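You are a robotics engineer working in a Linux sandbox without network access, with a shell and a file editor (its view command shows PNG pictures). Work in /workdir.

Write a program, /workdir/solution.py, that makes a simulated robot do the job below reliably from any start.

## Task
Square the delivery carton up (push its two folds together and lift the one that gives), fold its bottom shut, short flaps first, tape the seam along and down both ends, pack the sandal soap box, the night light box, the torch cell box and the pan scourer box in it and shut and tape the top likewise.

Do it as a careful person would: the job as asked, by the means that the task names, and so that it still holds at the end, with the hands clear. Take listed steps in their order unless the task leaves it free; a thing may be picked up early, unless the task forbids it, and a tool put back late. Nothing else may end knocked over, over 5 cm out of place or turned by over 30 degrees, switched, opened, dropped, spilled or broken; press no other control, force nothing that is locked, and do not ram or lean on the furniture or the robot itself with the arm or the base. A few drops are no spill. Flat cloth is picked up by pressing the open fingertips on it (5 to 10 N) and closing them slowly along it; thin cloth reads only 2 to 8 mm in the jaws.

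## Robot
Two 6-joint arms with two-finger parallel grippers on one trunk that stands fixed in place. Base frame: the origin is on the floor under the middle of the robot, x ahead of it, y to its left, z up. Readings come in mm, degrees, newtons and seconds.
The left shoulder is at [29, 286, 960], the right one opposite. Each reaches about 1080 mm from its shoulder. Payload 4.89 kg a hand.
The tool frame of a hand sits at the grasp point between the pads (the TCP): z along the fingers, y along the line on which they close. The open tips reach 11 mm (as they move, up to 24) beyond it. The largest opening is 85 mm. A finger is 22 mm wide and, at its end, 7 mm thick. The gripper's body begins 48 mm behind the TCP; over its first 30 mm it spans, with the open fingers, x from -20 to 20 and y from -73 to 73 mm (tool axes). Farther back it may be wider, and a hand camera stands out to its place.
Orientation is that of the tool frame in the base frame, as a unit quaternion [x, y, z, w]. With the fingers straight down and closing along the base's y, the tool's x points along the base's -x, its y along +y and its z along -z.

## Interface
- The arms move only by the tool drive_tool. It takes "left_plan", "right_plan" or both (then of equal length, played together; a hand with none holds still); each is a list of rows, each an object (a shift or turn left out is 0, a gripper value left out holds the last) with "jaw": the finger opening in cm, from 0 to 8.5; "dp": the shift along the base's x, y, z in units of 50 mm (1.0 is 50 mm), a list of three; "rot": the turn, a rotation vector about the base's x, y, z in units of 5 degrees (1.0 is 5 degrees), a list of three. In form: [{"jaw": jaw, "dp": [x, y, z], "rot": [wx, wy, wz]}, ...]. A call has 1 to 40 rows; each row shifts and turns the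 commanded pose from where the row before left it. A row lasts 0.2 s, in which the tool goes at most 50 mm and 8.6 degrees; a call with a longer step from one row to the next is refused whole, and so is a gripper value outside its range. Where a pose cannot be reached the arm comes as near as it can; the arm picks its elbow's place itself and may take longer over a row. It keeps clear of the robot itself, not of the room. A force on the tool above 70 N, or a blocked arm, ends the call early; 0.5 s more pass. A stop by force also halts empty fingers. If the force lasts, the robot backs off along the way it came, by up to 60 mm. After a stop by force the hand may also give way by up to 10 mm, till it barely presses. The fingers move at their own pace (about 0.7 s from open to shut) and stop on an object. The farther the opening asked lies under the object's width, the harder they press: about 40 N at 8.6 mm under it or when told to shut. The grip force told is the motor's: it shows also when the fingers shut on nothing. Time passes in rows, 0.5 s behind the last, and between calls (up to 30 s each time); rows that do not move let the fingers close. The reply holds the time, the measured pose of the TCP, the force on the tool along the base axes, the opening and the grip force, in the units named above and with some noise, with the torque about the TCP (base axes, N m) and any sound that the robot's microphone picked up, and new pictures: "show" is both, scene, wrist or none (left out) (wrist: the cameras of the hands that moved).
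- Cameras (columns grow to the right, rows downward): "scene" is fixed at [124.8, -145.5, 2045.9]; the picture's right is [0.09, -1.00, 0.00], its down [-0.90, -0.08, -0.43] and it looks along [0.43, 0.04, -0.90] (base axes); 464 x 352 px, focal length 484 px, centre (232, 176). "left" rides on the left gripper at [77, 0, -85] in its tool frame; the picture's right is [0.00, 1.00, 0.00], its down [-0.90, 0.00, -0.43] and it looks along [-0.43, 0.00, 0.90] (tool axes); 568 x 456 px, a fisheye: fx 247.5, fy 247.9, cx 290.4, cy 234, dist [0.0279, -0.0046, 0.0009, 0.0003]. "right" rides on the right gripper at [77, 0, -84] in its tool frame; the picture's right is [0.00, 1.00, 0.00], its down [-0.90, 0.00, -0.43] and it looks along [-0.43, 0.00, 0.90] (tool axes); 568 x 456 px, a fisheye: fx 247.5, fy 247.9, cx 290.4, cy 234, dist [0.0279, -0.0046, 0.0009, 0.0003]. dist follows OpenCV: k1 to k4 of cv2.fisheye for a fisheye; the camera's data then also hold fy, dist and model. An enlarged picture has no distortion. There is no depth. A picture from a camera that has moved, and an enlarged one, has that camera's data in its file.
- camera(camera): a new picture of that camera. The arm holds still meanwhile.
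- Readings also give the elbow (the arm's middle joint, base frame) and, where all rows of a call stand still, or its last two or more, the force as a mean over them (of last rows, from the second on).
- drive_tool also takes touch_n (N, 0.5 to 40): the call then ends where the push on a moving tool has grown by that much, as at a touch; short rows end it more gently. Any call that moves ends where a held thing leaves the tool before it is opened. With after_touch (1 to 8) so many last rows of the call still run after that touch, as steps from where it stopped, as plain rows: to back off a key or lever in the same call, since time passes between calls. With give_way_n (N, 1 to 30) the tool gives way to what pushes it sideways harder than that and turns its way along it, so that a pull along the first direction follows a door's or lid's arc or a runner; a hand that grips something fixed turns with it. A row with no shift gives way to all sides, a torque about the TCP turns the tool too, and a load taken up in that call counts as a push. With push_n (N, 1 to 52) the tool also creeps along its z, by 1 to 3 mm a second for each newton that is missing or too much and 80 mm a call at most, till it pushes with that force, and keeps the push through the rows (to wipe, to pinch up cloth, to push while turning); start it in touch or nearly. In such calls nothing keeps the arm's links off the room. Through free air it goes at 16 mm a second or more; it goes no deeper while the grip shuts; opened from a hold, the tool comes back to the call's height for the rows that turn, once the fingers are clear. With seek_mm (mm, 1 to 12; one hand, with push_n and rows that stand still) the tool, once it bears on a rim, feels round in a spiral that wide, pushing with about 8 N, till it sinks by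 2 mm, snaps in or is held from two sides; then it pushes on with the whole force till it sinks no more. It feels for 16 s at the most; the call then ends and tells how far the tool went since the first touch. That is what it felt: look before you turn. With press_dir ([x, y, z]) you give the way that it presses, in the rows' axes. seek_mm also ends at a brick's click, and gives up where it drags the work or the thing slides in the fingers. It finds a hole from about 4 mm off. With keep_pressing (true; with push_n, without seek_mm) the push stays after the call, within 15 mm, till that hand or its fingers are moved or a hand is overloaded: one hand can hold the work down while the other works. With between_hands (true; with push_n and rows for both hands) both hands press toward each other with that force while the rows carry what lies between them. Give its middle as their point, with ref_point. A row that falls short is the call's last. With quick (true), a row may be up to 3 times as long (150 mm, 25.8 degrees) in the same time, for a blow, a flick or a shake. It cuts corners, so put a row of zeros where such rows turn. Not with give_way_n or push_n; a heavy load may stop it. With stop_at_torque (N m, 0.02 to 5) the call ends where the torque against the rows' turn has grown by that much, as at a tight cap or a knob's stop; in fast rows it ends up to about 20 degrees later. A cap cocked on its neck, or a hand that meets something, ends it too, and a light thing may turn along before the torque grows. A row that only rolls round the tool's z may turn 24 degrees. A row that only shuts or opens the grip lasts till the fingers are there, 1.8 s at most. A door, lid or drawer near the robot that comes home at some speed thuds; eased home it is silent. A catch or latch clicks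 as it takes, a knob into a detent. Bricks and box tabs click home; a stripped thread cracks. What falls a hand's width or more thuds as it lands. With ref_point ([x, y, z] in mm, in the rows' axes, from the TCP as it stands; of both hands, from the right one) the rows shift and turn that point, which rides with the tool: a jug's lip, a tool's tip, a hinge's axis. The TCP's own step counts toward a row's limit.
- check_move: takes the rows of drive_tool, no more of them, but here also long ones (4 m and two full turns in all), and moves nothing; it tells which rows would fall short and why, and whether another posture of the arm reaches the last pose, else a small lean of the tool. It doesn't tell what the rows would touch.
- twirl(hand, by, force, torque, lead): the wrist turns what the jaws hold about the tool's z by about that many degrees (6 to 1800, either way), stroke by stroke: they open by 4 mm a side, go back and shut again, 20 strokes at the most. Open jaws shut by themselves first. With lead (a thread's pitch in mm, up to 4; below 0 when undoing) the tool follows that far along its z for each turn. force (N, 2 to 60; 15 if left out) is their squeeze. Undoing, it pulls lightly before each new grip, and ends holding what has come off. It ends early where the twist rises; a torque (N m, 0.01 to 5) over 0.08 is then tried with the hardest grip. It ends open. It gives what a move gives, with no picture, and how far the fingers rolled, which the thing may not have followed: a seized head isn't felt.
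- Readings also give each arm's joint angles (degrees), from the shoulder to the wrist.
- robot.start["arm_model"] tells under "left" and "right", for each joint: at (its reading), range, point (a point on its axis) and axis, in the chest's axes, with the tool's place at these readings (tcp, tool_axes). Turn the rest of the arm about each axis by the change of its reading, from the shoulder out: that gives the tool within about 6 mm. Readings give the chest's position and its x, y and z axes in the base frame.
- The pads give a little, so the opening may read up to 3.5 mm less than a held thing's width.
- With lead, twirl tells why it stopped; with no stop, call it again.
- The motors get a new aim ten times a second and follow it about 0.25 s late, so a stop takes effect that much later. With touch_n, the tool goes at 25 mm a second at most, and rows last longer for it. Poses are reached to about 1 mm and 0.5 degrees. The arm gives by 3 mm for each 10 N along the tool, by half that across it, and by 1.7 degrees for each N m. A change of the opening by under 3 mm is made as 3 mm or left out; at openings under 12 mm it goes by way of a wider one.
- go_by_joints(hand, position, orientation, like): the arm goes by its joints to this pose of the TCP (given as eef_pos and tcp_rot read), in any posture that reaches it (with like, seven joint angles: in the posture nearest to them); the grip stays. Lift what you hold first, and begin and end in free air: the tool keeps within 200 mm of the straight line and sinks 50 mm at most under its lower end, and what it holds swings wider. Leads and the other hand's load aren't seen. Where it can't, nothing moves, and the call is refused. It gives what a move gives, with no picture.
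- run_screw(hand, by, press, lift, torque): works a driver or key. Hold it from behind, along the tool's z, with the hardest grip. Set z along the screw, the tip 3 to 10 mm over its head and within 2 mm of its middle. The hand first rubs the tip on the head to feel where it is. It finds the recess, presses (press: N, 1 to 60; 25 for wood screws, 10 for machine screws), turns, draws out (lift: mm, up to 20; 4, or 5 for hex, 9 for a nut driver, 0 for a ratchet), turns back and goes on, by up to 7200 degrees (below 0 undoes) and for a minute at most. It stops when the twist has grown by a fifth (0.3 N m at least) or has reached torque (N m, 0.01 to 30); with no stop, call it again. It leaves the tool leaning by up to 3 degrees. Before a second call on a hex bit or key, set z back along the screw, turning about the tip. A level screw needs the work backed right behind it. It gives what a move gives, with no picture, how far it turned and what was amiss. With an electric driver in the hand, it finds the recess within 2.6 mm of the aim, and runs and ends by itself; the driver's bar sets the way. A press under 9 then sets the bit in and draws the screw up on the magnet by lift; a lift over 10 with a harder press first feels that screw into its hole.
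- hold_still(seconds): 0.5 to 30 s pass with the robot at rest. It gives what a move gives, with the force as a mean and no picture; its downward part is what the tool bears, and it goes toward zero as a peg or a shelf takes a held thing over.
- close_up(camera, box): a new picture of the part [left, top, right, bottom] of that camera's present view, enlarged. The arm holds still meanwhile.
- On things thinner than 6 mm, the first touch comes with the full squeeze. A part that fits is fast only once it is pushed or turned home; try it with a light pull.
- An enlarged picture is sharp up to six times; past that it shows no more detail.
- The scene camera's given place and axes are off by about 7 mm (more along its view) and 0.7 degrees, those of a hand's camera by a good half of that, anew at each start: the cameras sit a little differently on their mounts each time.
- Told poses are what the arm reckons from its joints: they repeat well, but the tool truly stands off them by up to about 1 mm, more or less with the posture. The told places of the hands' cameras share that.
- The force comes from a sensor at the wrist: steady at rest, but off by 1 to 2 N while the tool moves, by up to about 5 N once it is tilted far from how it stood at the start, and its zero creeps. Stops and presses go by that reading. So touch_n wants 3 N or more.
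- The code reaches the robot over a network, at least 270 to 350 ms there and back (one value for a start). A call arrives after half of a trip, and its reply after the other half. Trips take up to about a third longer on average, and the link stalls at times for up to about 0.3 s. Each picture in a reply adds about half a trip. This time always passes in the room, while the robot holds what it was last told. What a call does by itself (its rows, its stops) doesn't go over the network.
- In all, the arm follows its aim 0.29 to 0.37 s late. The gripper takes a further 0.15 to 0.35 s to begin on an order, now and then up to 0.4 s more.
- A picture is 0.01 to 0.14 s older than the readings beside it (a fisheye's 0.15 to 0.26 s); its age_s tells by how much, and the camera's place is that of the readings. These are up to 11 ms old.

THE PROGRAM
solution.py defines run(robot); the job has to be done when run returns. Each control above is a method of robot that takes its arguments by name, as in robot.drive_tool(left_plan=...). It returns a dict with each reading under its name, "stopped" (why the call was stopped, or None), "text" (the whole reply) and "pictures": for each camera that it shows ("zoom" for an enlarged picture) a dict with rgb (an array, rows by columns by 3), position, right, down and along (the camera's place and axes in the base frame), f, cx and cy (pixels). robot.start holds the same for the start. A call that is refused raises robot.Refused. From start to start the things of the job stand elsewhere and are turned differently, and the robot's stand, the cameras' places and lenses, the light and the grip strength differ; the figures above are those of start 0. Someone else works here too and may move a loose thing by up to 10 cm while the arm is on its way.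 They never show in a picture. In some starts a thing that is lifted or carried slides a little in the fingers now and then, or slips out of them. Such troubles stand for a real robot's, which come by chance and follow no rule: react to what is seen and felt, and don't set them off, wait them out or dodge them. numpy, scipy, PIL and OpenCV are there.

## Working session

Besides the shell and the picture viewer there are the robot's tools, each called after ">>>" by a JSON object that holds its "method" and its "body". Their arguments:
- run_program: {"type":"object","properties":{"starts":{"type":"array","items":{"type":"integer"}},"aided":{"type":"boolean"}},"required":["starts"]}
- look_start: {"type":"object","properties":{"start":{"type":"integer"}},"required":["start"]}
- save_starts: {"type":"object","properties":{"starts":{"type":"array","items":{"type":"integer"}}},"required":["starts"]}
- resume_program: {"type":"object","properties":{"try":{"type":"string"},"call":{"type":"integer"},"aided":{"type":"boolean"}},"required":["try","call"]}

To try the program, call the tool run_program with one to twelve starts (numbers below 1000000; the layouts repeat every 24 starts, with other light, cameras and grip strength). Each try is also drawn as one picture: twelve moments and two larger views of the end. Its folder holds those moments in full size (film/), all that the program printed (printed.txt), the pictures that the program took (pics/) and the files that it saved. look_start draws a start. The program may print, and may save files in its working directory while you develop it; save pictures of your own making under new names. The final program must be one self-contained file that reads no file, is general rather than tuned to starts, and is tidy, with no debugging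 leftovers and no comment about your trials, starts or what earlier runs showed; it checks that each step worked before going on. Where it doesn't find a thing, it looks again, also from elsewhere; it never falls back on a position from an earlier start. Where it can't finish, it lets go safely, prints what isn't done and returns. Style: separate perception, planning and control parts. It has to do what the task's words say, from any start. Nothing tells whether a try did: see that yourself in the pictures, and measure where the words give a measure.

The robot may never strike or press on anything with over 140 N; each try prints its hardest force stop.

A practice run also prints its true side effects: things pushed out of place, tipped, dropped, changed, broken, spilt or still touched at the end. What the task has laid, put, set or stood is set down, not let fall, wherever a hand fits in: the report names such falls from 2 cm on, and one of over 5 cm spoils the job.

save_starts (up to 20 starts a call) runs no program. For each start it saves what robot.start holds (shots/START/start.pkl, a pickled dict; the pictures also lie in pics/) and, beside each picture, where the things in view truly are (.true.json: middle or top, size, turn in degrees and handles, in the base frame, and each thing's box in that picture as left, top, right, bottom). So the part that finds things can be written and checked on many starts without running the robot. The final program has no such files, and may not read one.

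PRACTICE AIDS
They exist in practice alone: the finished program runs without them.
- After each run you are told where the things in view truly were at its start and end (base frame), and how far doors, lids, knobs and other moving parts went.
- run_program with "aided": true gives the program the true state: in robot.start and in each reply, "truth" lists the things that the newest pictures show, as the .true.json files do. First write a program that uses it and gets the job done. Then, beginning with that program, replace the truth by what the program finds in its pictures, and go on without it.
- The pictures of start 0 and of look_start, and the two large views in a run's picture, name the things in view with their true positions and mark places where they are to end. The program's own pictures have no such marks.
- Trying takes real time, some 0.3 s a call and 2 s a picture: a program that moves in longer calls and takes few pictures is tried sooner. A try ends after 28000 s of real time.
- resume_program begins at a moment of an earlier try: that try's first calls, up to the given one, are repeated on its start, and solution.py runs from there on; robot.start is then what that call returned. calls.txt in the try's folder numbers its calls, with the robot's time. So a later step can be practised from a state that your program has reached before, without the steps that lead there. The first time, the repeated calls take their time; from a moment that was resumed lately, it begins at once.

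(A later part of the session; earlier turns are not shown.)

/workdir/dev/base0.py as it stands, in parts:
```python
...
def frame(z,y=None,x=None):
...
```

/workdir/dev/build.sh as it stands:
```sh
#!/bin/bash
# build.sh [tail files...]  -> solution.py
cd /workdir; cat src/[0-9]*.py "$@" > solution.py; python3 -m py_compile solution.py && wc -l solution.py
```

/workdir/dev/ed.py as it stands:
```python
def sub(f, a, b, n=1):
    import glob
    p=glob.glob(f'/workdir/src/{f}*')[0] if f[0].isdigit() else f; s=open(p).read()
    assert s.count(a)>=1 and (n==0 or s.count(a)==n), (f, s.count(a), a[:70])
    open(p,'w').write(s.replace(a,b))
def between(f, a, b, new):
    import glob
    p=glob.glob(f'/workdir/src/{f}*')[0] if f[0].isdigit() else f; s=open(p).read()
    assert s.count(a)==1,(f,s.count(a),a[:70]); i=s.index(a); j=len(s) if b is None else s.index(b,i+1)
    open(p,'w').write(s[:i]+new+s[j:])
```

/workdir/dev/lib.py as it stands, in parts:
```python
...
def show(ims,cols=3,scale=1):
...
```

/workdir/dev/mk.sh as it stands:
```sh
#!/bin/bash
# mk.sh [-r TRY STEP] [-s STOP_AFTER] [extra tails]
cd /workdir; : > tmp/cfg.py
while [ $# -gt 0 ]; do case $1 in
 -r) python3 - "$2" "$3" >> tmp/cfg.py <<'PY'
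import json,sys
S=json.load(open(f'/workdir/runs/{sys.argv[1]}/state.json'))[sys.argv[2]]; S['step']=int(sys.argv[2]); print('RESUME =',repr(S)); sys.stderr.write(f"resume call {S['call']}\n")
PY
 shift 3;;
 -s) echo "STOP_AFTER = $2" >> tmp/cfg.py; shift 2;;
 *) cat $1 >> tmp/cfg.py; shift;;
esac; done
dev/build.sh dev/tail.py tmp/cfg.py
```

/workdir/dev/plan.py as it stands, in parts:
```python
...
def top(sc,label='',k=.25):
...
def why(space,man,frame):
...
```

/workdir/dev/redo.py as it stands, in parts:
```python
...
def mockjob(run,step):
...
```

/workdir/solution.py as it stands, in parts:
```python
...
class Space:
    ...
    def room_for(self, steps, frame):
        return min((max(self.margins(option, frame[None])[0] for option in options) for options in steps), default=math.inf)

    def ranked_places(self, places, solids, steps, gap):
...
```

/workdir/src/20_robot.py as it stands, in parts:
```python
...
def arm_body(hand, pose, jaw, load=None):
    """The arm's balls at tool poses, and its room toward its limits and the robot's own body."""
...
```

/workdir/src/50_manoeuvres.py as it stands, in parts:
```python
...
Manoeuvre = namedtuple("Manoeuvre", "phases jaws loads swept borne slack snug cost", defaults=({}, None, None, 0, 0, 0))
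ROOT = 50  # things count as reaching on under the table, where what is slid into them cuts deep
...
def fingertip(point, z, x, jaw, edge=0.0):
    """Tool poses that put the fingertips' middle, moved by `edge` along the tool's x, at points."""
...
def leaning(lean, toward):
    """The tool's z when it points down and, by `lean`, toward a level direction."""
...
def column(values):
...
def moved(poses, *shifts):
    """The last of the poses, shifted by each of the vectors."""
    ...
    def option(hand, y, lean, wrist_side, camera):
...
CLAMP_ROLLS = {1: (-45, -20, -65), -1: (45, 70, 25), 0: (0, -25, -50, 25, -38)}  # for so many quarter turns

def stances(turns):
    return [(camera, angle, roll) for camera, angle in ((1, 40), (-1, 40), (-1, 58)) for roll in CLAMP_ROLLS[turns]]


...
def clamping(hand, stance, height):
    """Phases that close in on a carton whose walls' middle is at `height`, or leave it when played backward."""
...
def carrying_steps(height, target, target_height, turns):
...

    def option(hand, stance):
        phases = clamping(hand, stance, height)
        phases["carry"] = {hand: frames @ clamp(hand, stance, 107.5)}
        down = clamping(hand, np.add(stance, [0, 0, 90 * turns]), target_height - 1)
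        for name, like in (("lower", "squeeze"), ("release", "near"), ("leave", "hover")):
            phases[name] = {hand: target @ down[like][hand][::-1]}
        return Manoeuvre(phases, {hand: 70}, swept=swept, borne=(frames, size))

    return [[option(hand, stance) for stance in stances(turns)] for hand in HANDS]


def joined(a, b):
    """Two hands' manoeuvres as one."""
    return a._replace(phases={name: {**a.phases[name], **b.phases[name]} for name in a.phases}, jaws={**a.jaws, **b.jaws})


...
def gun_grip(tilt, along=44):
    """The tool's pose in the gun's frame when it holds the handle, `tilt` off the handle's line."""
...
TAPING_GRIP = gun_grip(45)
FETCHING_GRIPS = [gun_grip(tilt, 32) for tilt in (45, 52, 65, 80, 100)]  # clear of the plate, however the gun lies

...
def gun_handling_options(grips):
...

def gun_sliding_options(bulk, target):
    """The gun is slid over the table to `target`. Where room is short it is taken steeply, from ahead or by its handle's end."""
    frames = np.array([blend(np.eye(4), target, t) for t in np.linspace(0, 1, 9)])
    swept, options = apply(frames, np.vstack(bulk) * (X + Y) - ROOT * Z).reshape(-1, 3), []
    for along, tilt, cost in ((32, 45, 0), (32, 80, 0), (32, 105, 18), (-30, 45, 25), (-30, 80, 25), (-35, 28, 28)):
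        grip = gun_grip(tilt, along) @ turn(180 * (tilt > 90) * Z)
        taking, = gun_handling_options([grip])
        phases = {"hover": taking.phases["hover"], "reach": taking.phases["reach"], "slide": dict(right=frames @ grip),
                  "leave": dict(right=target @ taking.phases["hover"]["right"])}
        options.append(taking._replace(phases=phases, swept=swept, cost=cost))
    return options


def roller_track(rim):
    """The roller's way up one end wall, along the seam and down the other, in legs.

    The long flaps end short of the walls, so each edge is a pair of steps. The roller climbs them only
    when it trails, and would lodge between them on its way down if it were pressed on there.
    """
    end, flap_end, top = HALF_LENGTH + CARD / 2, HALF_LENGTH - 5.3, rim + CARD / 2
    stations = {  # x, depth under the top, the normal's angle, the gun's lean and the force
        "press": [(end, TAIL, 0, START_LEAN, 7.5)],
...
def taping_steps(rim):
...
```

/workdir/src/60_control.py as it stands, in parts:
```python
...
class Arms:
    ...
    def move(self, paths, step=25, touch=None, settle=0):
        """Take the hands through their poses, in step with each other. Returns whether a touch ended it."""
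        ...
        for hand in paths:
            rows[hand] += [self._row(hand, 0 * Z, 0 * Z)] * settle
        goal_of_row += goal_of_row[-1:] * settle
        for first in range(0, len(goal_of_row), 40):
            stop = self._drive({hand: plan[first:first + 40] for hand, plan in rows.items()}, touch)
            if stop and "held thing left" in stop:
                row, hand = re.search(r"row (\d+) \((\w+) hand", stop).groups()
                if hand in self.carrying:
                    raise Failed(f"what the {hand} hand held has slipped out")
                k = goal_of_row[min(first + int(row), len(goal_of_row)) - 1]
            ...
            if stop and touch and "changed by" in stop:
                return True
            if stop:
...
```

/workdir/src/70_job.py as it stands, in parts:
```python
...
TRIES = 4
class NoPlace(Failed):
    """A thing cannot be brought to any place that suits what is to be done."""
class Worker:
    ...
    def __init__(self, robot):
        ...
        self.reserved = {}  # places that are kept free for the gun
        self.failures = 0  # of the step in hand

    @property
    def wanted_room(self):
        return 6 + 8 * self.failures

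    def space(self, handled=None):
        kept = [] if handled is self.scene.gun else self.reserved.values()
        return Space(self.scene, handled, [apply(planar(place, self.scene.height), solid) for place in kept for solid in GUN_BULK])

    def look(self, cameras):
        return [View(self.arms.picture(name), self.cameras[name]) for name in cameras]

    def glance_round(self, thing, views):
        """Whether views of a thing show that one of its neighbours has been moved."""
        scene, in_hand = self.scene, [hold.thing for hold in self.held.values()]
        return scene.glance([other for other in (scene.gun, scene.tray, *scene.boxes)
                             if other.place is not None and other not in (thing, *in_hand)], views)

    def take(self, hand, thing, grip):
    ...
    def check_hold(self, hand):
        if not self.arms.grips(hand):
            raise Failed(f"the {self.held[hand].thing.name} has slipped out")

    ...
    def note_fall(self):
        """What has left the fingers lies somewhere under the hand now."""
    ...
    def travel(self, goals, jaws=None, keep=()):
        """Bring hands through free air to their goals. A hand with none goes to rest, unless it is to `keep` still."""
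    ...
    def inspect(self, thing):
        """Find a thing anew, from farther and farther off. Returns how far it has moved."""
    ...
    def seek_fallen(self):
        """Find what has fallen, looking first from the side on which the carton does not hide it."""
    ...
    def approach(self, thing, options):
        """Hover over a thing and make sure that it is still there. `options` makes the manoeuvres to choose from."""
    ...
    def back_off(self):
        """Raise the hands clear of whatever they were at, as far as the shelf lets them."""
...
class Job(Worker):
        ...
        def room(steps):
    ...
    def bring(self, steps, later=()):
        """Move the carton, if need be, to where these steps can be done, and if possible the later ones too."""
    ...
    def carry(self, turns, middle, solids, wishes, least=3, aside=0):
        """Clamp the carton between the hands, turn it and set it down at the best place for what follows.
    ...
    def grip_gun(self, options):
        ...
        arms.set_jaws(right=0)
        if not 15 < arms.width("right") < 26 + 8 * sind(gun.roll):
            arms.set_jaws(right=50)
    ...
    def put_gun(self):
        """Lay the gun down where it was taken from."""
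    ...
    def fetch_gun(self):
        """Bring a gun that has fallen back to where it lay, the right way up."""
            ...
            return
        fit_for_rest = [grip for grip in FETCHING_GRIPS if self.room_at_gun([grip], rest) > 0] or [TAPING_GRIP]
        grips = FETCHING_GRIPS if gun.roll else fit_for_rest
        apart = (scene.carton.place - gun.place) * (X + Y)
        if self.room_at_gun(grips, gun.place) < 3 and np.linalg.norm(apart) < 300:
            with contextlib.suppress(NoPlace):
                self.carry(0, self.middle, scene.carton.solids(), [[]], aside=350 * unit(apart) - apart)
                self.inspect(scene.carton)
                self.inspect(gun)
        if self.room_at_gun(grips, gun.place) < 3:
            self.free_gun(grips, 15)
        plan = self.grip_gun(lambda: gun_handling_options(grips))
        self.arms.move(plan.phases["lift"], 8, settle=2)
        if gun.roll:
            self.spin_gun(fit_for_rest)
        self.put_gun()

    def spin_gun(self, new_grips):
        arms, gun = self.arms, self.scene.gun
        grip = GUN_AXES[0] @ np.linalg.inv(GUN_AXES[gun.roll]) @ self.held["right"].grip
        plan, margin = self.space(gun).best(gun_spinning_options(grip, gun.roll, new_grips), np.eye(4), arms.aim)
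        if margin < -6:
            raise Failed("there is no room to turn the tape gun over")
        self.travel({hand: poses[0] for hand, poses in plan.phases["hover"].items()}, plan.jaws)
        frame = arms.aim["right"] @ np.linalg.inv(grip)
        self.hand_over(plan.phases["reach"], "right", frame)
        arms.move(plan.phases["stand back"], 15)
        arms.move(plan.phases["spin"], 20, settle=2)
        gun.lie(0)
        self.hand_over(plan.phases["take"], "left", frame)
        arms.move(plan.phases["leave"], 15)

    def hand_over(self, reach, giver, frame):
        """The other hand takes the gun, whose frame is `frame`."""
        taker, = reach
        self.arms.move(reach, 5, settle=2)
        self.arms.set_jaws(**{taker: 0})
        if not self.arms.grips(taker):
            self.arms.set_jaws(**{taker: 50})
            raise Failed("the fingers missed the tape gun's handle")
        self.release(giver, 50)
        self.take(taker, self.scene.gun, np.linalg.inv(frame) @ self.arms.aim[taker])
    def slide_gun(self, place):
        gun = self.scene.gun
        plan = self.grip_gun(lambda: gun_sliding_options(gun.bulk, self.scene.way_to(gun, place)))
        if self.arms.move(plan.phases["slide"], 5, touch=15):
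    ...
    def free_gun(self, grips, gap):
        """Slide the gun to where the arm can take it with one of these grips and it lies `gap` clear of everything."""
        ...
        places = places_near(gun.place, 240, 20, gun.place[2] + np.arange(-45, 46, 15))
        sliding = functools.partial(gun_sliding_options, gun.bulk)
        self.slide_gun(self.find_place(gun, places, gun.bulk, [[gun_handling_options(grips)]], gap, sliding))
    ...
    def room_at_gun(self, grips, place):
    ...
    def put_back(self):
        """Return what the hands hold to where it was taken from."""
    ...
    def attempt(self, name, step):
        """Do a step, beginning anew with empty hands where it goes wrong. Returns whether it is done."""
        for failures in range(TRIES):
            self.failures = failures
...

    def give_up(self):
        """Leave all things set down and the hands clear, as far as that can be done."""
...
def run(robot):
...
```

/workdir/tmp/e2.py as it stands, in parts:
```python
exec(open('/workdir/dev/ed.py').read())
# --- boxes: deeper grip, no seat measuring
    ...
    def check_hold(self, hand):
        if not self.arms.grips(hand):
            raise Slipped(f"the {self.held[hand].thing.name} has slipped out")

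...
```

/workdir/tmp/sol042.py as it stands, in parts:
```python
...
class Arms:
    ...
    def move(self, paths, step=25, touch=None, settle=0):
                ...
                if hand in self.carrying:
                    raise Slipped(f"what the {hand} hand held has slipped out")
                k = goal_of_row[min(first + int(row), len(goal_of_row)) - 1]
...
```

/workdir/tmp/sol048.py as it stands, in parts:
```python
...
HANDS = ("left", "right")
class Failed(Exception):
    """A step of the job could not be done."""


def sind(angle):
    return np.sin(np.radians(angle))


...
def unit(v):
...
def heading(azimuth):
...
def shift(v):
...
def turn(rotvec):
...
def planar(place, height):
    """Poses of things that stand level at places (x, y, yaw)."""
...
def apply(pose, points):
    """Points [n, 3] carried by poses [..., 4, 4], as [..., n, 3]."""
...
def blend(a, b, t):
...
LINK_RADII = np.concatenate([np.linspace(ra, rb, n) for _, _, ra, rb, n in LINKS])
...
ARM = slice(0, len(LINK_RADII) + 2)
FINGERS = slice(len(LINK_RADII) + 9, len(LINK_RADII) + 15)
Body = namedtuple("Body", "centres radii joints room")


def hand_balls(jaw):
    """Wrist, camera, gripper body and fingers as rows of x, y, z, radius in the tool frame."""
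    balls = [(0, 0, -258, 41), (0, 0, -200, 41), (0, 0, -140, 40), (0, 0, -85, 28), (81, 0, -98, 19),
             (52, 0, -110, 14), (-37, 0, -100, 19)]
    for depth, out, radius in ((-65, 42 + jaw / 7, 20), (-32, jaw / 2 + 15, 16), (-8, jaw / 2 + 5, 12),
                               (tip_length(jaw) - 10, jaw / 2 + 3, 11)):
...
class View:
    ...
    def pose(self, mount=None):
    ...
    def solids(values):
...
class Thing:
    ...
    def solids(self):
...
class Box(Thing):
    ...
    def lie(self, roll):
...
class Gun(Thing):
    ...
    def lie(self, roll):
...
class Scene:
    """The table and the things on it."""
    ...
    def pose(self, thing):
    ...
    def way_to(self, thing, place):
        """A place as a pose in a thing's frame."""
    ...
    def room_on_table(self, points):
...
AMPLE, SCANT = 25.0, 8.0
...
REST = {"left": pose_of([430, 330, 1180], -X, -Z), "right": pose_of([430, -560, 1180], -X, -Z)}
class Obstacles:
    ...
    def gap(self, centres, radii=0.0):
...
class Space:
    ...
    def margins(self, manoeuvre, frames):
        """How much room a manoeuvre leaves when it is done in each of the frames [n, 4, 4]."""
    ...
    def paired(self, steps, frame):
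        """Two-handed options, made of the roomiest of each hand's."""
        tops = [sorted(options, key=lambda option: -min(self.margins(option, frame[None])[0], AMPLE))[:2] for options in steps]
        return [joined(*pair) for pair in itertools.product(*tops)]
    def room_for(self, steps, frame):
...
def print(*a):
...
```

```bash
cd /workdir && cp -r src tmp/src_048 && cat > tmp/e.py <<'EOF'
exec(open('/workdir/dev/ed.py').read())
sub('10','''    """A step of the job could not be done."""
''','''    """A step of the job could not be done."""


class Slipped(Failed):
    """What a hand held has left its fingers."""
''')
sub('60','raise Failed(f"what the {hand} hand held has slipped out")','raise Slipped(f"what the {hand} hand held has slipped out")')
sub('70','raise Failed(f"the {self.held[hand].thing.name} has slipped out")','raise Slipped(f"the {self.held[hand].thing.name} has slipped out")')
between('70','''        for failures in range(TRIES):''','''    def give_up''','''        self.failures = 0
        for tries in range(2 * TRIES):
            try:
                if tries:
                    self.note_fall()
                    self.back_off()
                    self.put_back()
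                if self.fallen:
                    self.seek_fallen()
                step()
                return True
            except self.troubles as trouble:
                print(f"Could not {name}: {trouble}")
                self.failures += not isinstance(trouble, Slipped)
            if self.failures == TRIES:
                break
        return False

''')
# reserve stance
sub('50','''def stances(turns):
    return [(camera, angle, roll) for camera, angle in ((1, 40), (-1, 40), (-1, 58)) for roll in CLAMP_ROLLS[turns]]
''','''def stances(turns, leans=((1, 40), (-1, 40), (-1, 58))):
    return [(camera, angle, roll) for camera, angle in leans for roll in CLAMP_ROLLS[turns]]
''')
sub('50','''    def option(hand, stance):
        phases = clamping(hand, stance, height)''','''    def option(hand, stance, cost):
        phases = clamping(hand, stance, height)''')
sub('50','''swept=swept, borne=(frames, size))

    return [[option(hand, stance) for stance in stances(turns)] for hand in HANDS]
''','''swept=swept, borne=(frames, size), cost=cost)

    upright = stances(0, [(1, 74)] * (turns == 0))  # for a carton that has been shoved almost out of reach
    return [[option(hand, stance, 20 * (stance in upright)) for stance in stances(turns) + upright] for hand in HANDS]
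''')
sub('50','''    return a._replace(phases={name: {**a.phases[name], **b.phases[name]} for name in a.phases}, jaws={**a.jaws, **b.jaws})
''','''    phases = {name: {**a.phases[name], **b.phases[name]} for name in a.phases}
    return a._replace(phases=phases, jaws={**a.jaws, **b.jaws}, cost=max(a.cost, b.cost))
''')
sub('55','key=lambda option: -min(self.margins(option, frame[None])[0], AMPLE))[:2] for options in steps]','key=lambda option: option.cost - min(self.margins(option, frame[None])[0], AMPLE))[:2]\n                for options in steps]')
between('50','def gun_sliding_options','def roller_track','''def keeps_off(gun, poses, balls):
    """Whether balls of the tool's frame keep clear of the gun, as it lies, at all these poses."""
    apart = np.linalg.norm(apply(poses, balls[:, :3])[..., None, :] - gun.balls[:, :3], axis=-1)
    return (apart > balls[:, 3:] + gun.balls[:, 3]).all()


def trail(gun, frames):
    return apply(frames, np.vstack(gun.bulk) * (X + Y) - ROOT * Z).reshape(-1, 3)


def gun_sliding_options(gun, target):
    """The gun is slid over the table to `target`. Where room is short it is taken steeply, from ahead or by its handle's end."""
    frames, options = np.array([blend(np.eye(4), target, t) for t in np.linspace(0, 1, 9)]), []
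    for along, tilt, cost in ((28, 45, 0), (28, 80, 0), (28, 105, 18), (-30, 45, 25), (-30, 80, 25), (-35, 28, 28)):
        grip = gun_grip(tilt, along) @ turn(180 * (tilt > 90) * Z)
        taking, = gun_handling_options([grip])
        phases = {"hover": taking.phases["hover"], "reach": taking.phases["reach"], "slide": dict(right=frames @ grip),
                  "leave": dict(right=target @ taking.phases["hover"]["right"])}
        if keeps_off(gun, grip, PALM):
            options.append(taking._replace(phases=phases, swept=trail(gun, frames[2:]), cost=cost))
    return options


def gun_raking_options(gun, azimuth):
    """Where the handle is out of reach, the fingers go down behind the tape roll and draw it about toward `azimuth`."""
    options, hub = [], gun.balls[np.argmax(gun.balls[:, 3]), :3]
    for veer, behind, jaw, lean in itertools.product((0, 25, -25, 50, -50), (65, 85, 105), (85, 50), (30, 50)):
        way = heading(azimuth + veer)
        lowering = fingertip(hub - behind * way + Z * column([100, 50, 0]), leaning(lean, -way), -way, jaw)
        drawn = moved(lowering, (behind + 80) * way)
        phases = {"hover": lowering[:1], "lower": lowering, "rake": drawn, "leave": moved(drawn, -30 * way, 100 * Z - 30 * way)}
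        if keeps_off(gun, lowering, hand_balls(jaw)):
            options.append(Manoeuvre({name: dict(right=poses) for name, poses in phases.items()}, dict(right=jaw),
                                     swept=trail(gun, shift(way * column([45, 90, 135]))), cost=abs(veer) / 10))
    return options


''')
sub('50','FETCHING_GRIPS = [gun_grip(tilt, 32)','FETCHING_GRIPS = [gun_grip(tilt, 28)')
sub('20','''def hand_balls(jaw):
    """Wrist, camera, gripper body and fingers as rows of x, y, z, radius in the tool frame."""
    balls = [(0, 0, -258, 41), (0, 0, -200, 41), (0, 0, -140, 40), (0, 0, -85, 28), (81, 0, -98, 19),
             (52, 0, -110, 14), (-37, 0, -100, 19)]
''','''def hand_balls(jaw):
    """The hand with its fingers, as rows of x, y, z, radius in the tool frame."""
    balls = list(PALM)
''')
sub('20','''FINGERS = slice(len(LINK_RADII) + 9, len(LINK_RADII) + 15)
''','''FINGERS = slice(len(LINK_RADII) + 9, len(LINK_RADII) + 15)
PALM = np.array([(0, 0, -258, 41), (0, 0, -200, 41), (0, 0, -140, 40), (0, 0, -85, 28),  # with the wrist and the camera
                 (81, 0, -98, 19), (52, 0, -110, 14), (-37, 0, -100, 19)], float)
''')
between('70','''        fit_for_rest = [grip''','''    def spin_gun''','''        fit_for_rest = [grip for grip in FETCHING_GRIPS if self.room_at_gun([grip], rest) > 0] or [TAPING_GRIP]
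        for _ in range(5):
            grips = [grip for grip in FETCHING_GRIPS if keeps_off(gun, grip, PALM)] if gun.roll else fit_for_rest
            if self.room_at_gun(grips, gun.place) >= 3:
                break
            self.get_at_gun(grips)
        plan = self.grip_gun(lambda: gun_handling_options(grips))
        self.arms.move(plan.phases["lift"], 8, settle=2)
        if gun.roll:
            self.spin_gun(fit_for_rest)
        self.put_gun()

    def get_at_gun(self, grips):
        """Slide the fallen gun to where it can be lifted; failing that, move the carton off it or rake it nearer."""
        carton, gun = self.scene.carton, self.scene.gun
        with contextlib.suppress(NoPlace):
            return self.free_gun(grips, 15)
        apart = (carton.place - self.scene.pose(gun)[:3] @ [100, 0, 0, 1]) * (X + Y)
        if np.linalg.norm(apart) < 280:
            with contextlib.suppress(NoPlace):
                self.carry(0, self.middle, carton.solids(), [[]], aside=380 * unit(apart) - apart)
                self.inspect(carton)
                return self.inspect(gun)
        return self.rake_gun()

    def rake_gun(self):
        arms, scene, gun = self.arms, self.scene, self.scene.gun

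        def options():
            toward = np.linalg.inv(scene.pose(gun)) @ REST["right"][:, 3]
            return gun_raking_options(gun, math.degrees(math.atan2(toward[1], toward[0])))

        if self.space(gun).room_for([options()], scene.pose(gun)) < 0:
            raise NoPlace("the tape gun is out of reach")
        plan = self.approach(gun, options)
        self.fallen = gun
        if arms.move(plan.phases["lower"], 10, touch=8) or arms.move(plan.phases["rake"], 5, touch=15):
            raise Failed("the fingers met something by the tape gun")
        arms.move(plan.phases["leave"], 15)
        self.seek_fallen()

''')
sub('70','lambda: gun_sliding_options(gun.bulk, self.scene.way_to(gun, place))','lambda: gun_sliding_options(gun, self.scene.way_to(gun, place))')
sub('70','functools.partial(gun_sliding_options, gun.bulk)','functools.partial(gun_sliding_options, gun)')
EOF
python3 tmp/e.py && grep -n 'cost' src/50_manoeuvres.py | cut -c1-160 && cat > dev/falltest.py <<'EOF'
# falltest.py SEED N : random falls of the gun, offline
exec(open('/workdir/dev/rv.py').read())
gun_in_hand=lambda v,t,g:g
Scene.glance=lambda *a:False
def trial(run,step,place,roll,carton=None):
    job,m=mockjob(run,step); sc=job.scene; g=sc.gun; acts=[]; t0=time.time()
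    job.bring(taping_steps(job.rim)); job.travel({})
    if carton is not None: sc.carton.place=np.array(carton)
    job.reserved['rest']=g.place; g.lie(roll); sp=job.space(g)
    if callable(place):
        for _ in range(500):
            p=place(job.reserved['rest']); pts=apply(planar(p,740),np.vstack(g.bulk))
            if sc.room_on_table(pts).min()>-10 and sp.others.gap(apply(planar(p,740),g.balls[:,:3]),g.balls[:,3]*.8)>0: break
        place=p
    g.place=np.array(place,float)
    for n in ('slide_gun','spin_gun','carry','rake_gun'):
        def w(*a,_n=n,_o=getattr(job,n),**k):
            r=_o(*a,**k); acts.append(_n[:5]); return r
        setattr(job,n,w)
    def seek():
        a=job.arms.aim['right']; g.place=g.place+110*unit(-a[:3,2]*(X+Y)); job.fallen=None; job.travel({})
    job.seek_fallen=seek
    try: job.fetch_gun(); res='ok'
    except (Failed,ValueError) as e: res='FAIL '+str(e)
    print(run[-2:],step,np.round(place).astype(int).tolist(),roll,acts,res,'%.0fs'%(time.time()-t0),flush=True)
    return res=='ok',top(sc,f'{run[-2:]} {roll}',.25)
if sys.argv[0].endswith('falltest.py'):
    seed,n=map(int,sys.argv[1:3]); R=[]
    if seed==0:
        for a in (('048_start27',5,[292.7,-326.5,94.6],0,[435,-128,-12.]),('048_start32',5,[1052.3,-522.9,172],180),('048_start59',5,[1098.4,-528,137.6],270),('048_start33',5,[937.1,-597.4,123.3],270),
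                  ('048_start43',5,[1059.5,-526,170.5],180),('047_start59',14,[1059,-614,114],90),('047_start51',14,[463,-708,125],180)): R.append(trial(*a))
    rnd=np.random.default_rng(seed); runs=[os.path.basename(r) for r in sorted(glob.glob('/workdir/runs/04[78]_*')) if '"14"' in open(r+'/state.json').read()]
    for k in range(n):
        R.append(trial(runs[rnd.integers(len(runs))],int(rnd.choice([5,14])),lambda r:r+np.r_[rnd.normal([60,20],140),rnd.uniform(-180,180)],int(rnd.choice([0,0,180,180,90,270]))))
    print(sum(r[0] for r in R),'of',len(R)); bad=[r[1] for r in R if not r[0]]
    if bad: show(bad[:12],4)
EOF
dev/mk.sh >/dev/null; export OMP_NUM_THREADS=1; (timeout 560 python3 dev/falltest.py 0 0 > tmp/f0.txt 2>&1 &  timeout 560 python3 dev/falltest.py 1 24 > tmp/f1.txt 2>&1; wait); cut -c1-200 tmp/f0.txt tmp/f1.txt
```

```text
7:# `cost` is how much more room than the others' an option must leave to be chosen.
8:Manoeuvre = namedtuple("Manoeuvre", "phases jaws loads swept borne slack snug cost", defaults=({}, None, None, 0, 0, 0))
101:    return Manoeuvre(phases, dict(left=60, right=60), swept=swept, cost=shove / 10)
144:    def option(hand, stance, cost):
150:        return Manoeuvre(phases, {hand: 70}, swept=swept, borne=(frames, size), cost=cost)
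159:    return a._replace(phases=phases, jaws={**a.jaws, **b.jaws}, cost=max(a.cost, b.cost))
274:    for along, tilt, cost in ((28, 45, 0), (28, 80, 0), (28, 105, 18), (-30, 45, 25), (-30, 80, 25), (-35, 28, 28)):
280:            options.append(taking._replace(phases=phases, swept=trail(gun, frames[2:]), cost=cost))
294:                                     swept=trail(gun, shift(way * column([45, 90, 135]))), cost=abs(veer) / 10))
396:                      {hand: goods.size[1] + 18}, snug=15, cost=abs(way[1]) / 2)
407:                       "leave": at(*way, floor + 30, above)}, {way[0]: goods.size[1] + 6}, cost=10 * (way[0] == "right"))
27 5 [293, -326, 95] 0 ['slide'] ok 3s
32 5 [1052, -523, 172] 180 ['rake_', 'spin_'] ok 3s
59 5 [1098, -528, 138] 270 [] FAIL the tape gun is out of reach 13s
33 5 [937, -597, 123] 270 ['rake_'] FAIL the fingers missed the tape gun's handle 2s
43 5 [1060, -526, 170] 180 ['rake_', 'spin_'] ok 15s
59 14 [1059, -614, 114] 90 [] FAIL the tape gun is out of reach 1s
51 14 [463, -708, 125] 180 ['spin_'] ok 4s
4 of 7
65 14 [515, -707, 343] 90 ['spin_'] ok 1s
51 14 [505, -566, 53] 180 ['spin_'] ok 4s
37 5 [340, -527, -115] 180 ['spin_'] ok 5s
29 5 [724, -581, 2] 180 ['spin_'] ok 2s
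61 5 [276, -623, 21] 180 ['spin_'] ok 1s
70 14 [842, -452, 87] 90 ['spin_'] ok 9s
29 14 [730, -589, -136] 270 [] FAIL the fingers missed the tape gun's handle 0s
59 5 [1011, -552, 21] 270 [] FAIL the fingers missed the tape gun's handle 11s
68 5 [472, -785, 132] 270 [] FAIL the fingers missed the tape gun's handle 1s
50 14 [580, -478, 43] 0 [] ok 0s
40 5 [1141, -579, 2] 180 [] FAIL the tape gun is out of reach 9s
70 14 [900, -571, -7] 0 [] ok 8s
68 5 [439, -847, 66] 180 ['spin_'] ok 6s
70 5 [1035, -553, 133] 180 ['rake_', 'spin_'] ok 13s
60 5 [829, -486, -114] 270 [] FAIL the fingers missed the tape gun's handle 12s
67 5 [989, -371, 30] 180 ['spin_'] ok 13s
59 14 [834, -474, 130] 180 ['spin_'] ok 1s
37 5 [400, -539, -57] 90 ['spin_'] ok 1s
40 14 [1092, -648, 13] 90 ['slide', 'spin_'] ok 8s
67 14 [1057, -526, 9] 0 [] ok 11s
26 14 [609, -375, -31] 270 [] FAIL the fingers missed the tape gun's handle 0s
59 14 [802, -712, 11] 180 ['spin_'] ok 1s
26 5 [629, -238, 48] 180 ['carry', 'spin_'] ok 4s
40 5 [1058, -707, 141] 90 ['rake_', 'rake_', 'spin_'] ok 14s
18 of 24
```

```bash
cd /workdir && cat > tmp/e.py <<'EOF'
exec(open('/workdir/dev/ed.py').read())
sub('70','26 + 8 * sind(gun.roll)','26 + 7 * abs(sind(gun.roll))')
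EOF
python3 tmp/e.py; dev/mk.sh > /dev/null; cat > tmp/t2.py <<'EOF'
exec(open('/workdir/dev/rv.py').read())
for run,place,roll in (('048_start59',[1098.4,-528,137.6],270),('048_start59',[1059,-614,114],90),('048_start40',[1141, -579, 2],180)):
    job,m=mockjob(run,5); sc=job.scene; g=sc.gun; job.reserved['rest']=g.place; g.place=np.array(place); g.lie(roll); sp=job.space(g); F=sc.pose(g)
    toward = np.linalg.inv(F) @ REST["right"][:, 3]
    O=gun_raking_options(g, math.degrees(math.atan2(toward[1], toward[0]))); ms=[sp.margins(o,F[None])[0] for o in O]
    print(len(O), apply(F,g.balls[3,:3]), [keeps_off(g,x,PALM) for x in FETCHING_GRIPS])
    for k in np.argsort(ms)[::-1][:4]:
        o=O[k]; w=why(sp,o,F); w.pop('r:tape gu',0); P=F@o.phases['lower']['right'][-1]; print(run[-2:],round(ms[k]),w,o.jaws,P[:3,3],P[:3,2].round(2))
for lean in (30,50,60,70):
    print(lean,[max(r for r in range(900,1300,5) if arm_body('right',fingertip(np.array([29,-286,z])+r*heading(-15),leaning(lean,heading(-15)),heading(-15),50),50).room[0]>0) for z in (775,825,875)])
EOF
OMP_NUM_THREADS=1 python3 tmp/t2.py 2>&1 | cut -c1-200; grep -n -A24 '^def inverse_kin' src/20_robot.py | cut -c1-180 | tail -14
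```

```text
6 [[1001.9 -439.9  794.6]] [np.True_, np.True_, np.True_, np.True_, np.False_]
59 -48 {'rroom': (-48, 'hover'), 'rown': (3, 'lower')} {'right': 50} [1066.3 -509.5  812.2] [ 0.3 -0.4 -0.9]
59 -48 {'rroom': (-48, 'hover'), 'rown': (-1, 'lower')} {'right': 85} [1069.4 -513.   804.1] [ 0.3 -0.4 -0.9]
59 -48 {'rroom': (-48, 'hover'), 'rown': (-6, 'lower')} {'right': 50} [1089.7 -475.8  812.2] [ 0.5 -0.2 -0.9]
59 -48 {'rroom': (-48, 'hover'), 'rown': (-10, 'lower')} {'right': 85} [1094.  -477.6  804.1] [ 0.5 -0.2 -0.9]
15 [[1008.4 -500.4  804.3]] [np.True_, np.True_, np.True_, np.True_, np.False_]
59 -48 {'rroom': (-48, 'hover')} {'right': 50} [1063.  -578.   821.9] [ 0.3 -0.4 -0.9]
59 -48 {'rroom': (-48, 'hover')} {'right': 85} [1065.6 -581.8  813.8] [ 0.3 -0.4 -0.9]
59 -48 {'rroom': (-48, 'hover')} {'right': 50} [1051.5 -561.7  821.9] [ 0.3 -0.4 -0.9]
59 -48 {'rroom': (-48, 'hover')} {'right': 50} [1075.4 -433.2  821.9] [ 0.3  0.3 -0.9]
6 [[1271.7 -600.5  768. ]] [np.True_, np.True_, np.True_, np.True_, np.True_]
40 -278 {'rroom': (-278, 'hover')} {'right': 50} [1338.6 -633.9  785.6] [ 0.5 -0.2 -0.9]
40 -285 {'rroom': (-285, 'lower')} {'right': 50} [1318.2 -659.1  785.6] [ 0.3 -0.4 -0.9]
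40 -297 {'rroom': (-297, 'hover')} {'right': 50} [1356.5 -642.8  785.6] [ 0.5 -0.2 -0.9]
40 -300 {'rroom': (-300, 'hover')} {'right': 50} [1330.7 -674.7  785.6] [ 0.3 -0.4 -0.9]
Traceback (most recent call last):
  File "/workdir/tmp/t2.py", line 10, in <module>
    print(lean,[max(r for r in range(900,1300,5) if arm_body('right',fingertip(np.array([29,-286,z])+r*heading(-15),leaning(lean,heading(-15)),heading(-15),50),50).room[0]>0) for z in (775,825,875)])
                ~~~^^^^^^^^^^^^^^^^^^^^^^^^^^^^^^^^^^^^^^^^^^^^^^^^^^^^^^^^^^^^^^^^^^^^^^^^^^^^^^^^^^^^^^^^^^^^^^^^^^^^^^^^^^^^^^^^^^^^^^^^^^^^^^^^^^^^^^^^^^^^^^^^^^^^^^^^^^^
ValueError: max() iterable argument is empty
27-    q3 = np.arccos(np.clip((span ** 2 - UPPER_ARM ** 2 - FOREARM ** 2) / (2 * UPPER_ARM * FOREARM), -1, 1))
28-    q2 = np.arctan2(out, up) - np.arctan2(FOREARM * np.sin(q3), UPPER_ARM + FOREARM * np.cos(q3))
29-    q4 = q2 + q3 - np.arctan2(-link[..., 2], dot(link, ahead))
30-    q5 = np.arccos(np.clip(dot(z, side), -1, 1))
31-    q6 = np.arctan2(dot(x, np.cross(link, z)), -dot(x, link))
32-    joints = np.concatenate([q1[..., None], np.degrees(np.stack([q2, q3, q4, q5, q6], -1))], -1)
33-    within = 4 * np.minimum(joints - JOINT_LOW, JOINT_HIGH - joints).min(-1)
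34-    return joints, np.minimum.reduce([within, UPPER_ARM + FOREARM - 5 - span, radius - SIDESTEP - 15])
35-
36-
37-def forward_kinematics(hand, joints):
38-    """Tool poses for joint angles, and the points [..., 9, 3] between which the links run."""
39-    q1, q2, q3, q4, q5, q6 = np.moveaxis(np.asarray(joints, float)[..., None], -2, 0)
40-    ahead, side = heading(q1[..., 0]), heading(q1[..., 0] + 90)
```

```bash
cd /workdir && grep -n 'JOINT_LOW' src/20_robot.py | head -1; cat > tmp/t2.py <<'EOF'
exec(open('/workdir/dev/rv.py').read())
for lean in (0,30,50,60,70):
    print(lean,[max([0]+[r for r in range(700,1300,5) if arm_body('right',fingertip(np.array([29,-286,z])+r*heading(-15),leaning(lean,heading(-15)),heading(-15),50),50).room[0]>0]) for z in (775,825,875)])
print(arm_body('right',fingertip(np.array([29,-286,800])+950*heading(-15),leaning(50,heading(-15)),heading(-15),50),50).joints)
EOF
OMP_NUM_THREADS=1 python3 tmp/t2.py 2>&1 | cut -c1-200
```

```text
6:JOINT_LOW = np.array([-120, -48, 12, -64, 12, -173])
0 [0, 0, 0]
30 [0, 0, 0]
50 [0, 0, 0]
60 [0, 0, 0]
70 [0, 0, 0]
[[-16.1  57.7  81.  188.8  89.2 179.3]]
```

```bash
cd /workdir && cat > tmp/e.py <<'EOF'
exec(open('/workdir/dev/ed.py').read())
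sub('50','''    options, hub = [], gun.balls[np.argmax(gun.balls[:, 3]), :3]
    for veer, behind, jaw, lean in itertools.product((0, 25, -25, 50, -50), (65, 85, 105), (85, 50), (30, 50)):
        way = heading(azimuth + veer)
        lowering = fingertip(hub - behind * way + Z * column([100, 50, 0]), leaning(lean, -way), -way, jaw)
''','''    options, over_hub = [], gun.balls[np.argmax(gun.balls[:, 3]), :3] * [1, 1, 1.25]
    for veer, behind, jaw, lean, twist in itertools.product((0, 25, -25, 50, -50), (65, 85, 105), (85, 50), (35, 55), (12, -12)):
        way = heading(azimuth + veer)
        points = over_hub - behind * way + Z * column([90, 45, 0])
        lowering = fingertip(points, leaning(lean, -way), -way, jaw) @ turn(twist * Z)
''')
EOF
python3 tmp/e.py; dev/mk.sh > /dev/null; cat > tmp/t2.py <<'EOF'
exec(open('/workdir/dev/rv.py').read())
for run,place,roll in (('048_start59',[1098.4,-528,137.6],270),('048_start59',[1059,-614,114],90),('048_start32',[1052.3,-522.9,172],180)):
    job,m=mockjob(run,5); sc=job.scene; g=sc.gun; job.reserved['rest']=g.place; g.place=np.array(place); g.lie(roll); sp=job.space(g); F=sc.pose(g)
    toward = np.linalg.inv(F) @ REST["right"][:, 3]
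    O=gun_raking_options(g, math.degrees(math.atan2(toward[1], toward[0]))); ms=[sp.margins(o,F[None])[0] for o in O]
    print(len(O), apply(F,g.balls[3,:3]))
    for k in np.argsort(ms)[::-1][:3]:
        o=O[k]; w=why(sp,o,F); w.pop('r:tape gu',0); P=F@o.phases['lower']['right'][-1]; print(run[-2:],round(ms[k]),w,o.jaws,P[:3,3],P[:3,2].round(2))
for lean in (0,35,55,70):
    print(lean,[max([0]+[r for r in range(700,1300,5) if arm_body('right',fingertip(np.array([29,-286,z])+r*heading(-15),leaning(lean,heading(-15)),heading(-15),50)@turn(12*Z),50).room[0]>0]) for z in (775,825,875)])
EOF
OMP_NUM_THREADS=1 python3 tmp/t2.py 2>&1 | cut -c1-200
```

```text
11 [[1001.9 -439.9  794.6]]
59 2 {'rroom': (2, 'hover'), 'rown': (-5, 'lower')} {'right': 50} [1095.2 -435.4  824.8] [ 0.6  0.  -0.8]
59 0 {'rroom': (0, 'hover'), 'rown': (7, 'lower')} {'right': 50} [1084.5 -396.4  824.8] [ 0.5  0.3 -0.8]
59 -2 {'rroom': (-2, 'lower'), 'rown': (-7, 'lower')} {'right': 50} [1088.3 -475.2  824.8] [ 0.5 -0.2 -0.8]
40 [[1008.4 -500.4  804.3]]
59 11 {'rroom': (11, 'lower')} {'right': 50} [1081.5 -506.7  836.9] [ 0.6 -0.1 -0.8]
59 8 {'rroom': (8, 'lower')} {'right': 50} [1077.3 -475.2  836.9] [ 0.5  0.2 -0.8]
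59 8 {'rroom': (8, 'lower')} {'right': 50} [1077.3 -475.2  836.9] [ 0.5  0.2 -0.8]
31 [[ 927.4 -479.1  769. ]]
32 79 {} {'right': 50} [ 991.9 -444.2  792.7] [ 0.5  0.3 -0.8]
32 78 {} {'right': 50} [ 991.9 -444.2  792.7] [ 0.5  0.3 -0.8]
32 78 {} {'right': 50} [ 971.1 -420.2  792.7] [ 0.3  0.5 -0.8]
0 [970, 965, 955]
35 [1110, 1110, 1105]
55 [1140, 1145, 1150]
70 [1135, 1145, 1150]
```

```bash
cd /workdir && sed -i 's/(85, 50), (35, 55), (12, -12))/(85, 50), (30, 45), (12, -12))/' src/50_manoeuvres.py && dev/mk.sh >/dev/null; export OMP_NUM_THREADS=1; (timeout 560 python3 dev/falltest.py 0 20 > tmp/f0.txt 2>&1 &  timeout 560 python3 dev/falltest.py 2 30 > tmp/f1.txt 2>&1; wait); grep -hE 'FAIL| of |Error' tmp/f0.txt tmp/f1.txt | cut -c1-160; head -7 tmp/f0.txt; dev/mk.sh -s 6 dev/drops.py
```

```text
40 5 [1142, -349, 211] 90 [] FAIL the tape gun is out of reach 11s
26 of 27
40 5 [987, -455, 88] 270 ['carry', 'carry', 'carry', 'carry', 'carry'] FAIL there is no room to work on the tape gun 19s
67 14 [1338, -389, -118] 180 [] FAIL the tape gun is out of reach 12s
29 14 [634, -623, -26] 270 [] FAIL max() iterable argument is empty 1s
67 5 [963, -196, 97] 0 ['carry', 'carry', 'carry', 'carry', 'carry'] FAIL there is no room to work on the tape gun 25s
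70 14 [1059, -464, 106] 90 [] FAIL the tape gun is out of reach 9s
67 14 [1212, -463, 119] 270 [] FAIL the tape gun is out of reach 12s
24 of 30
27 5 [293, -326, 95] 0 ['slide'] ok 3s
32 5 [1052, -523, 172] 180 ['rake_', 'spin_'] ok 3s
59 5 [1098, -528, 138] 270 ['rake_', 'rake_', 'spin_'] ok 16s
33 5 [937, -597, 123] 270 ['rake_', 'spin_'] ok 3s
43 5 [1060, -526, 170] 180 ['rake_', 'spin_'] ok 16s
59 14 [1059, -614, 114] 90 ['rake_', 'rake_', 'spin_'] ok 4s
51 14 [463, -708, 125] 180 ['spin_'] ok 4s
2567 solution.py
```

```bash
cd /workdir && cat > tmp/e.py <<'EOF'
exec(open('/workdir/dev/ed.py').read())
sub('70','''        for _ in range(5):
            grips = [grip for grip in FETCHING_GRIPS if keeps_off''','''        for tries in range(5):
            grips = [grip for grip in FETCHING_GRIPS if keeps_off''')
sub('70','self.get_at_gun(grips)','self.get_at_gun(grips, may_move_carton=tries == 0)')
sub('70','def get_at_gun(self, grips):','def get_at_gun(self, grips, may_move_carton):')
sub('70','        if np.linalg.norm(apart) < 280:','        if may_move_carton and np.linalg.norm(apart) < 280:')
sub('55','''        return min((max(self.margins(option, frame[None])[0] for option in options) for options in steps), default=math.inf)
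''','''        margins = [[self.margins(option, frame[None])[0] for option in options] for options in steps]
        return min((max(of_step, default=-math.inf) for of_step in margins), default=math.inf)
''')
EOF
python3 tmp/e.py; dev/mk.sh -s 6 dev/drops.py; cp solution.py tmp/sol049.py
```

```text
2568 solution.py
```

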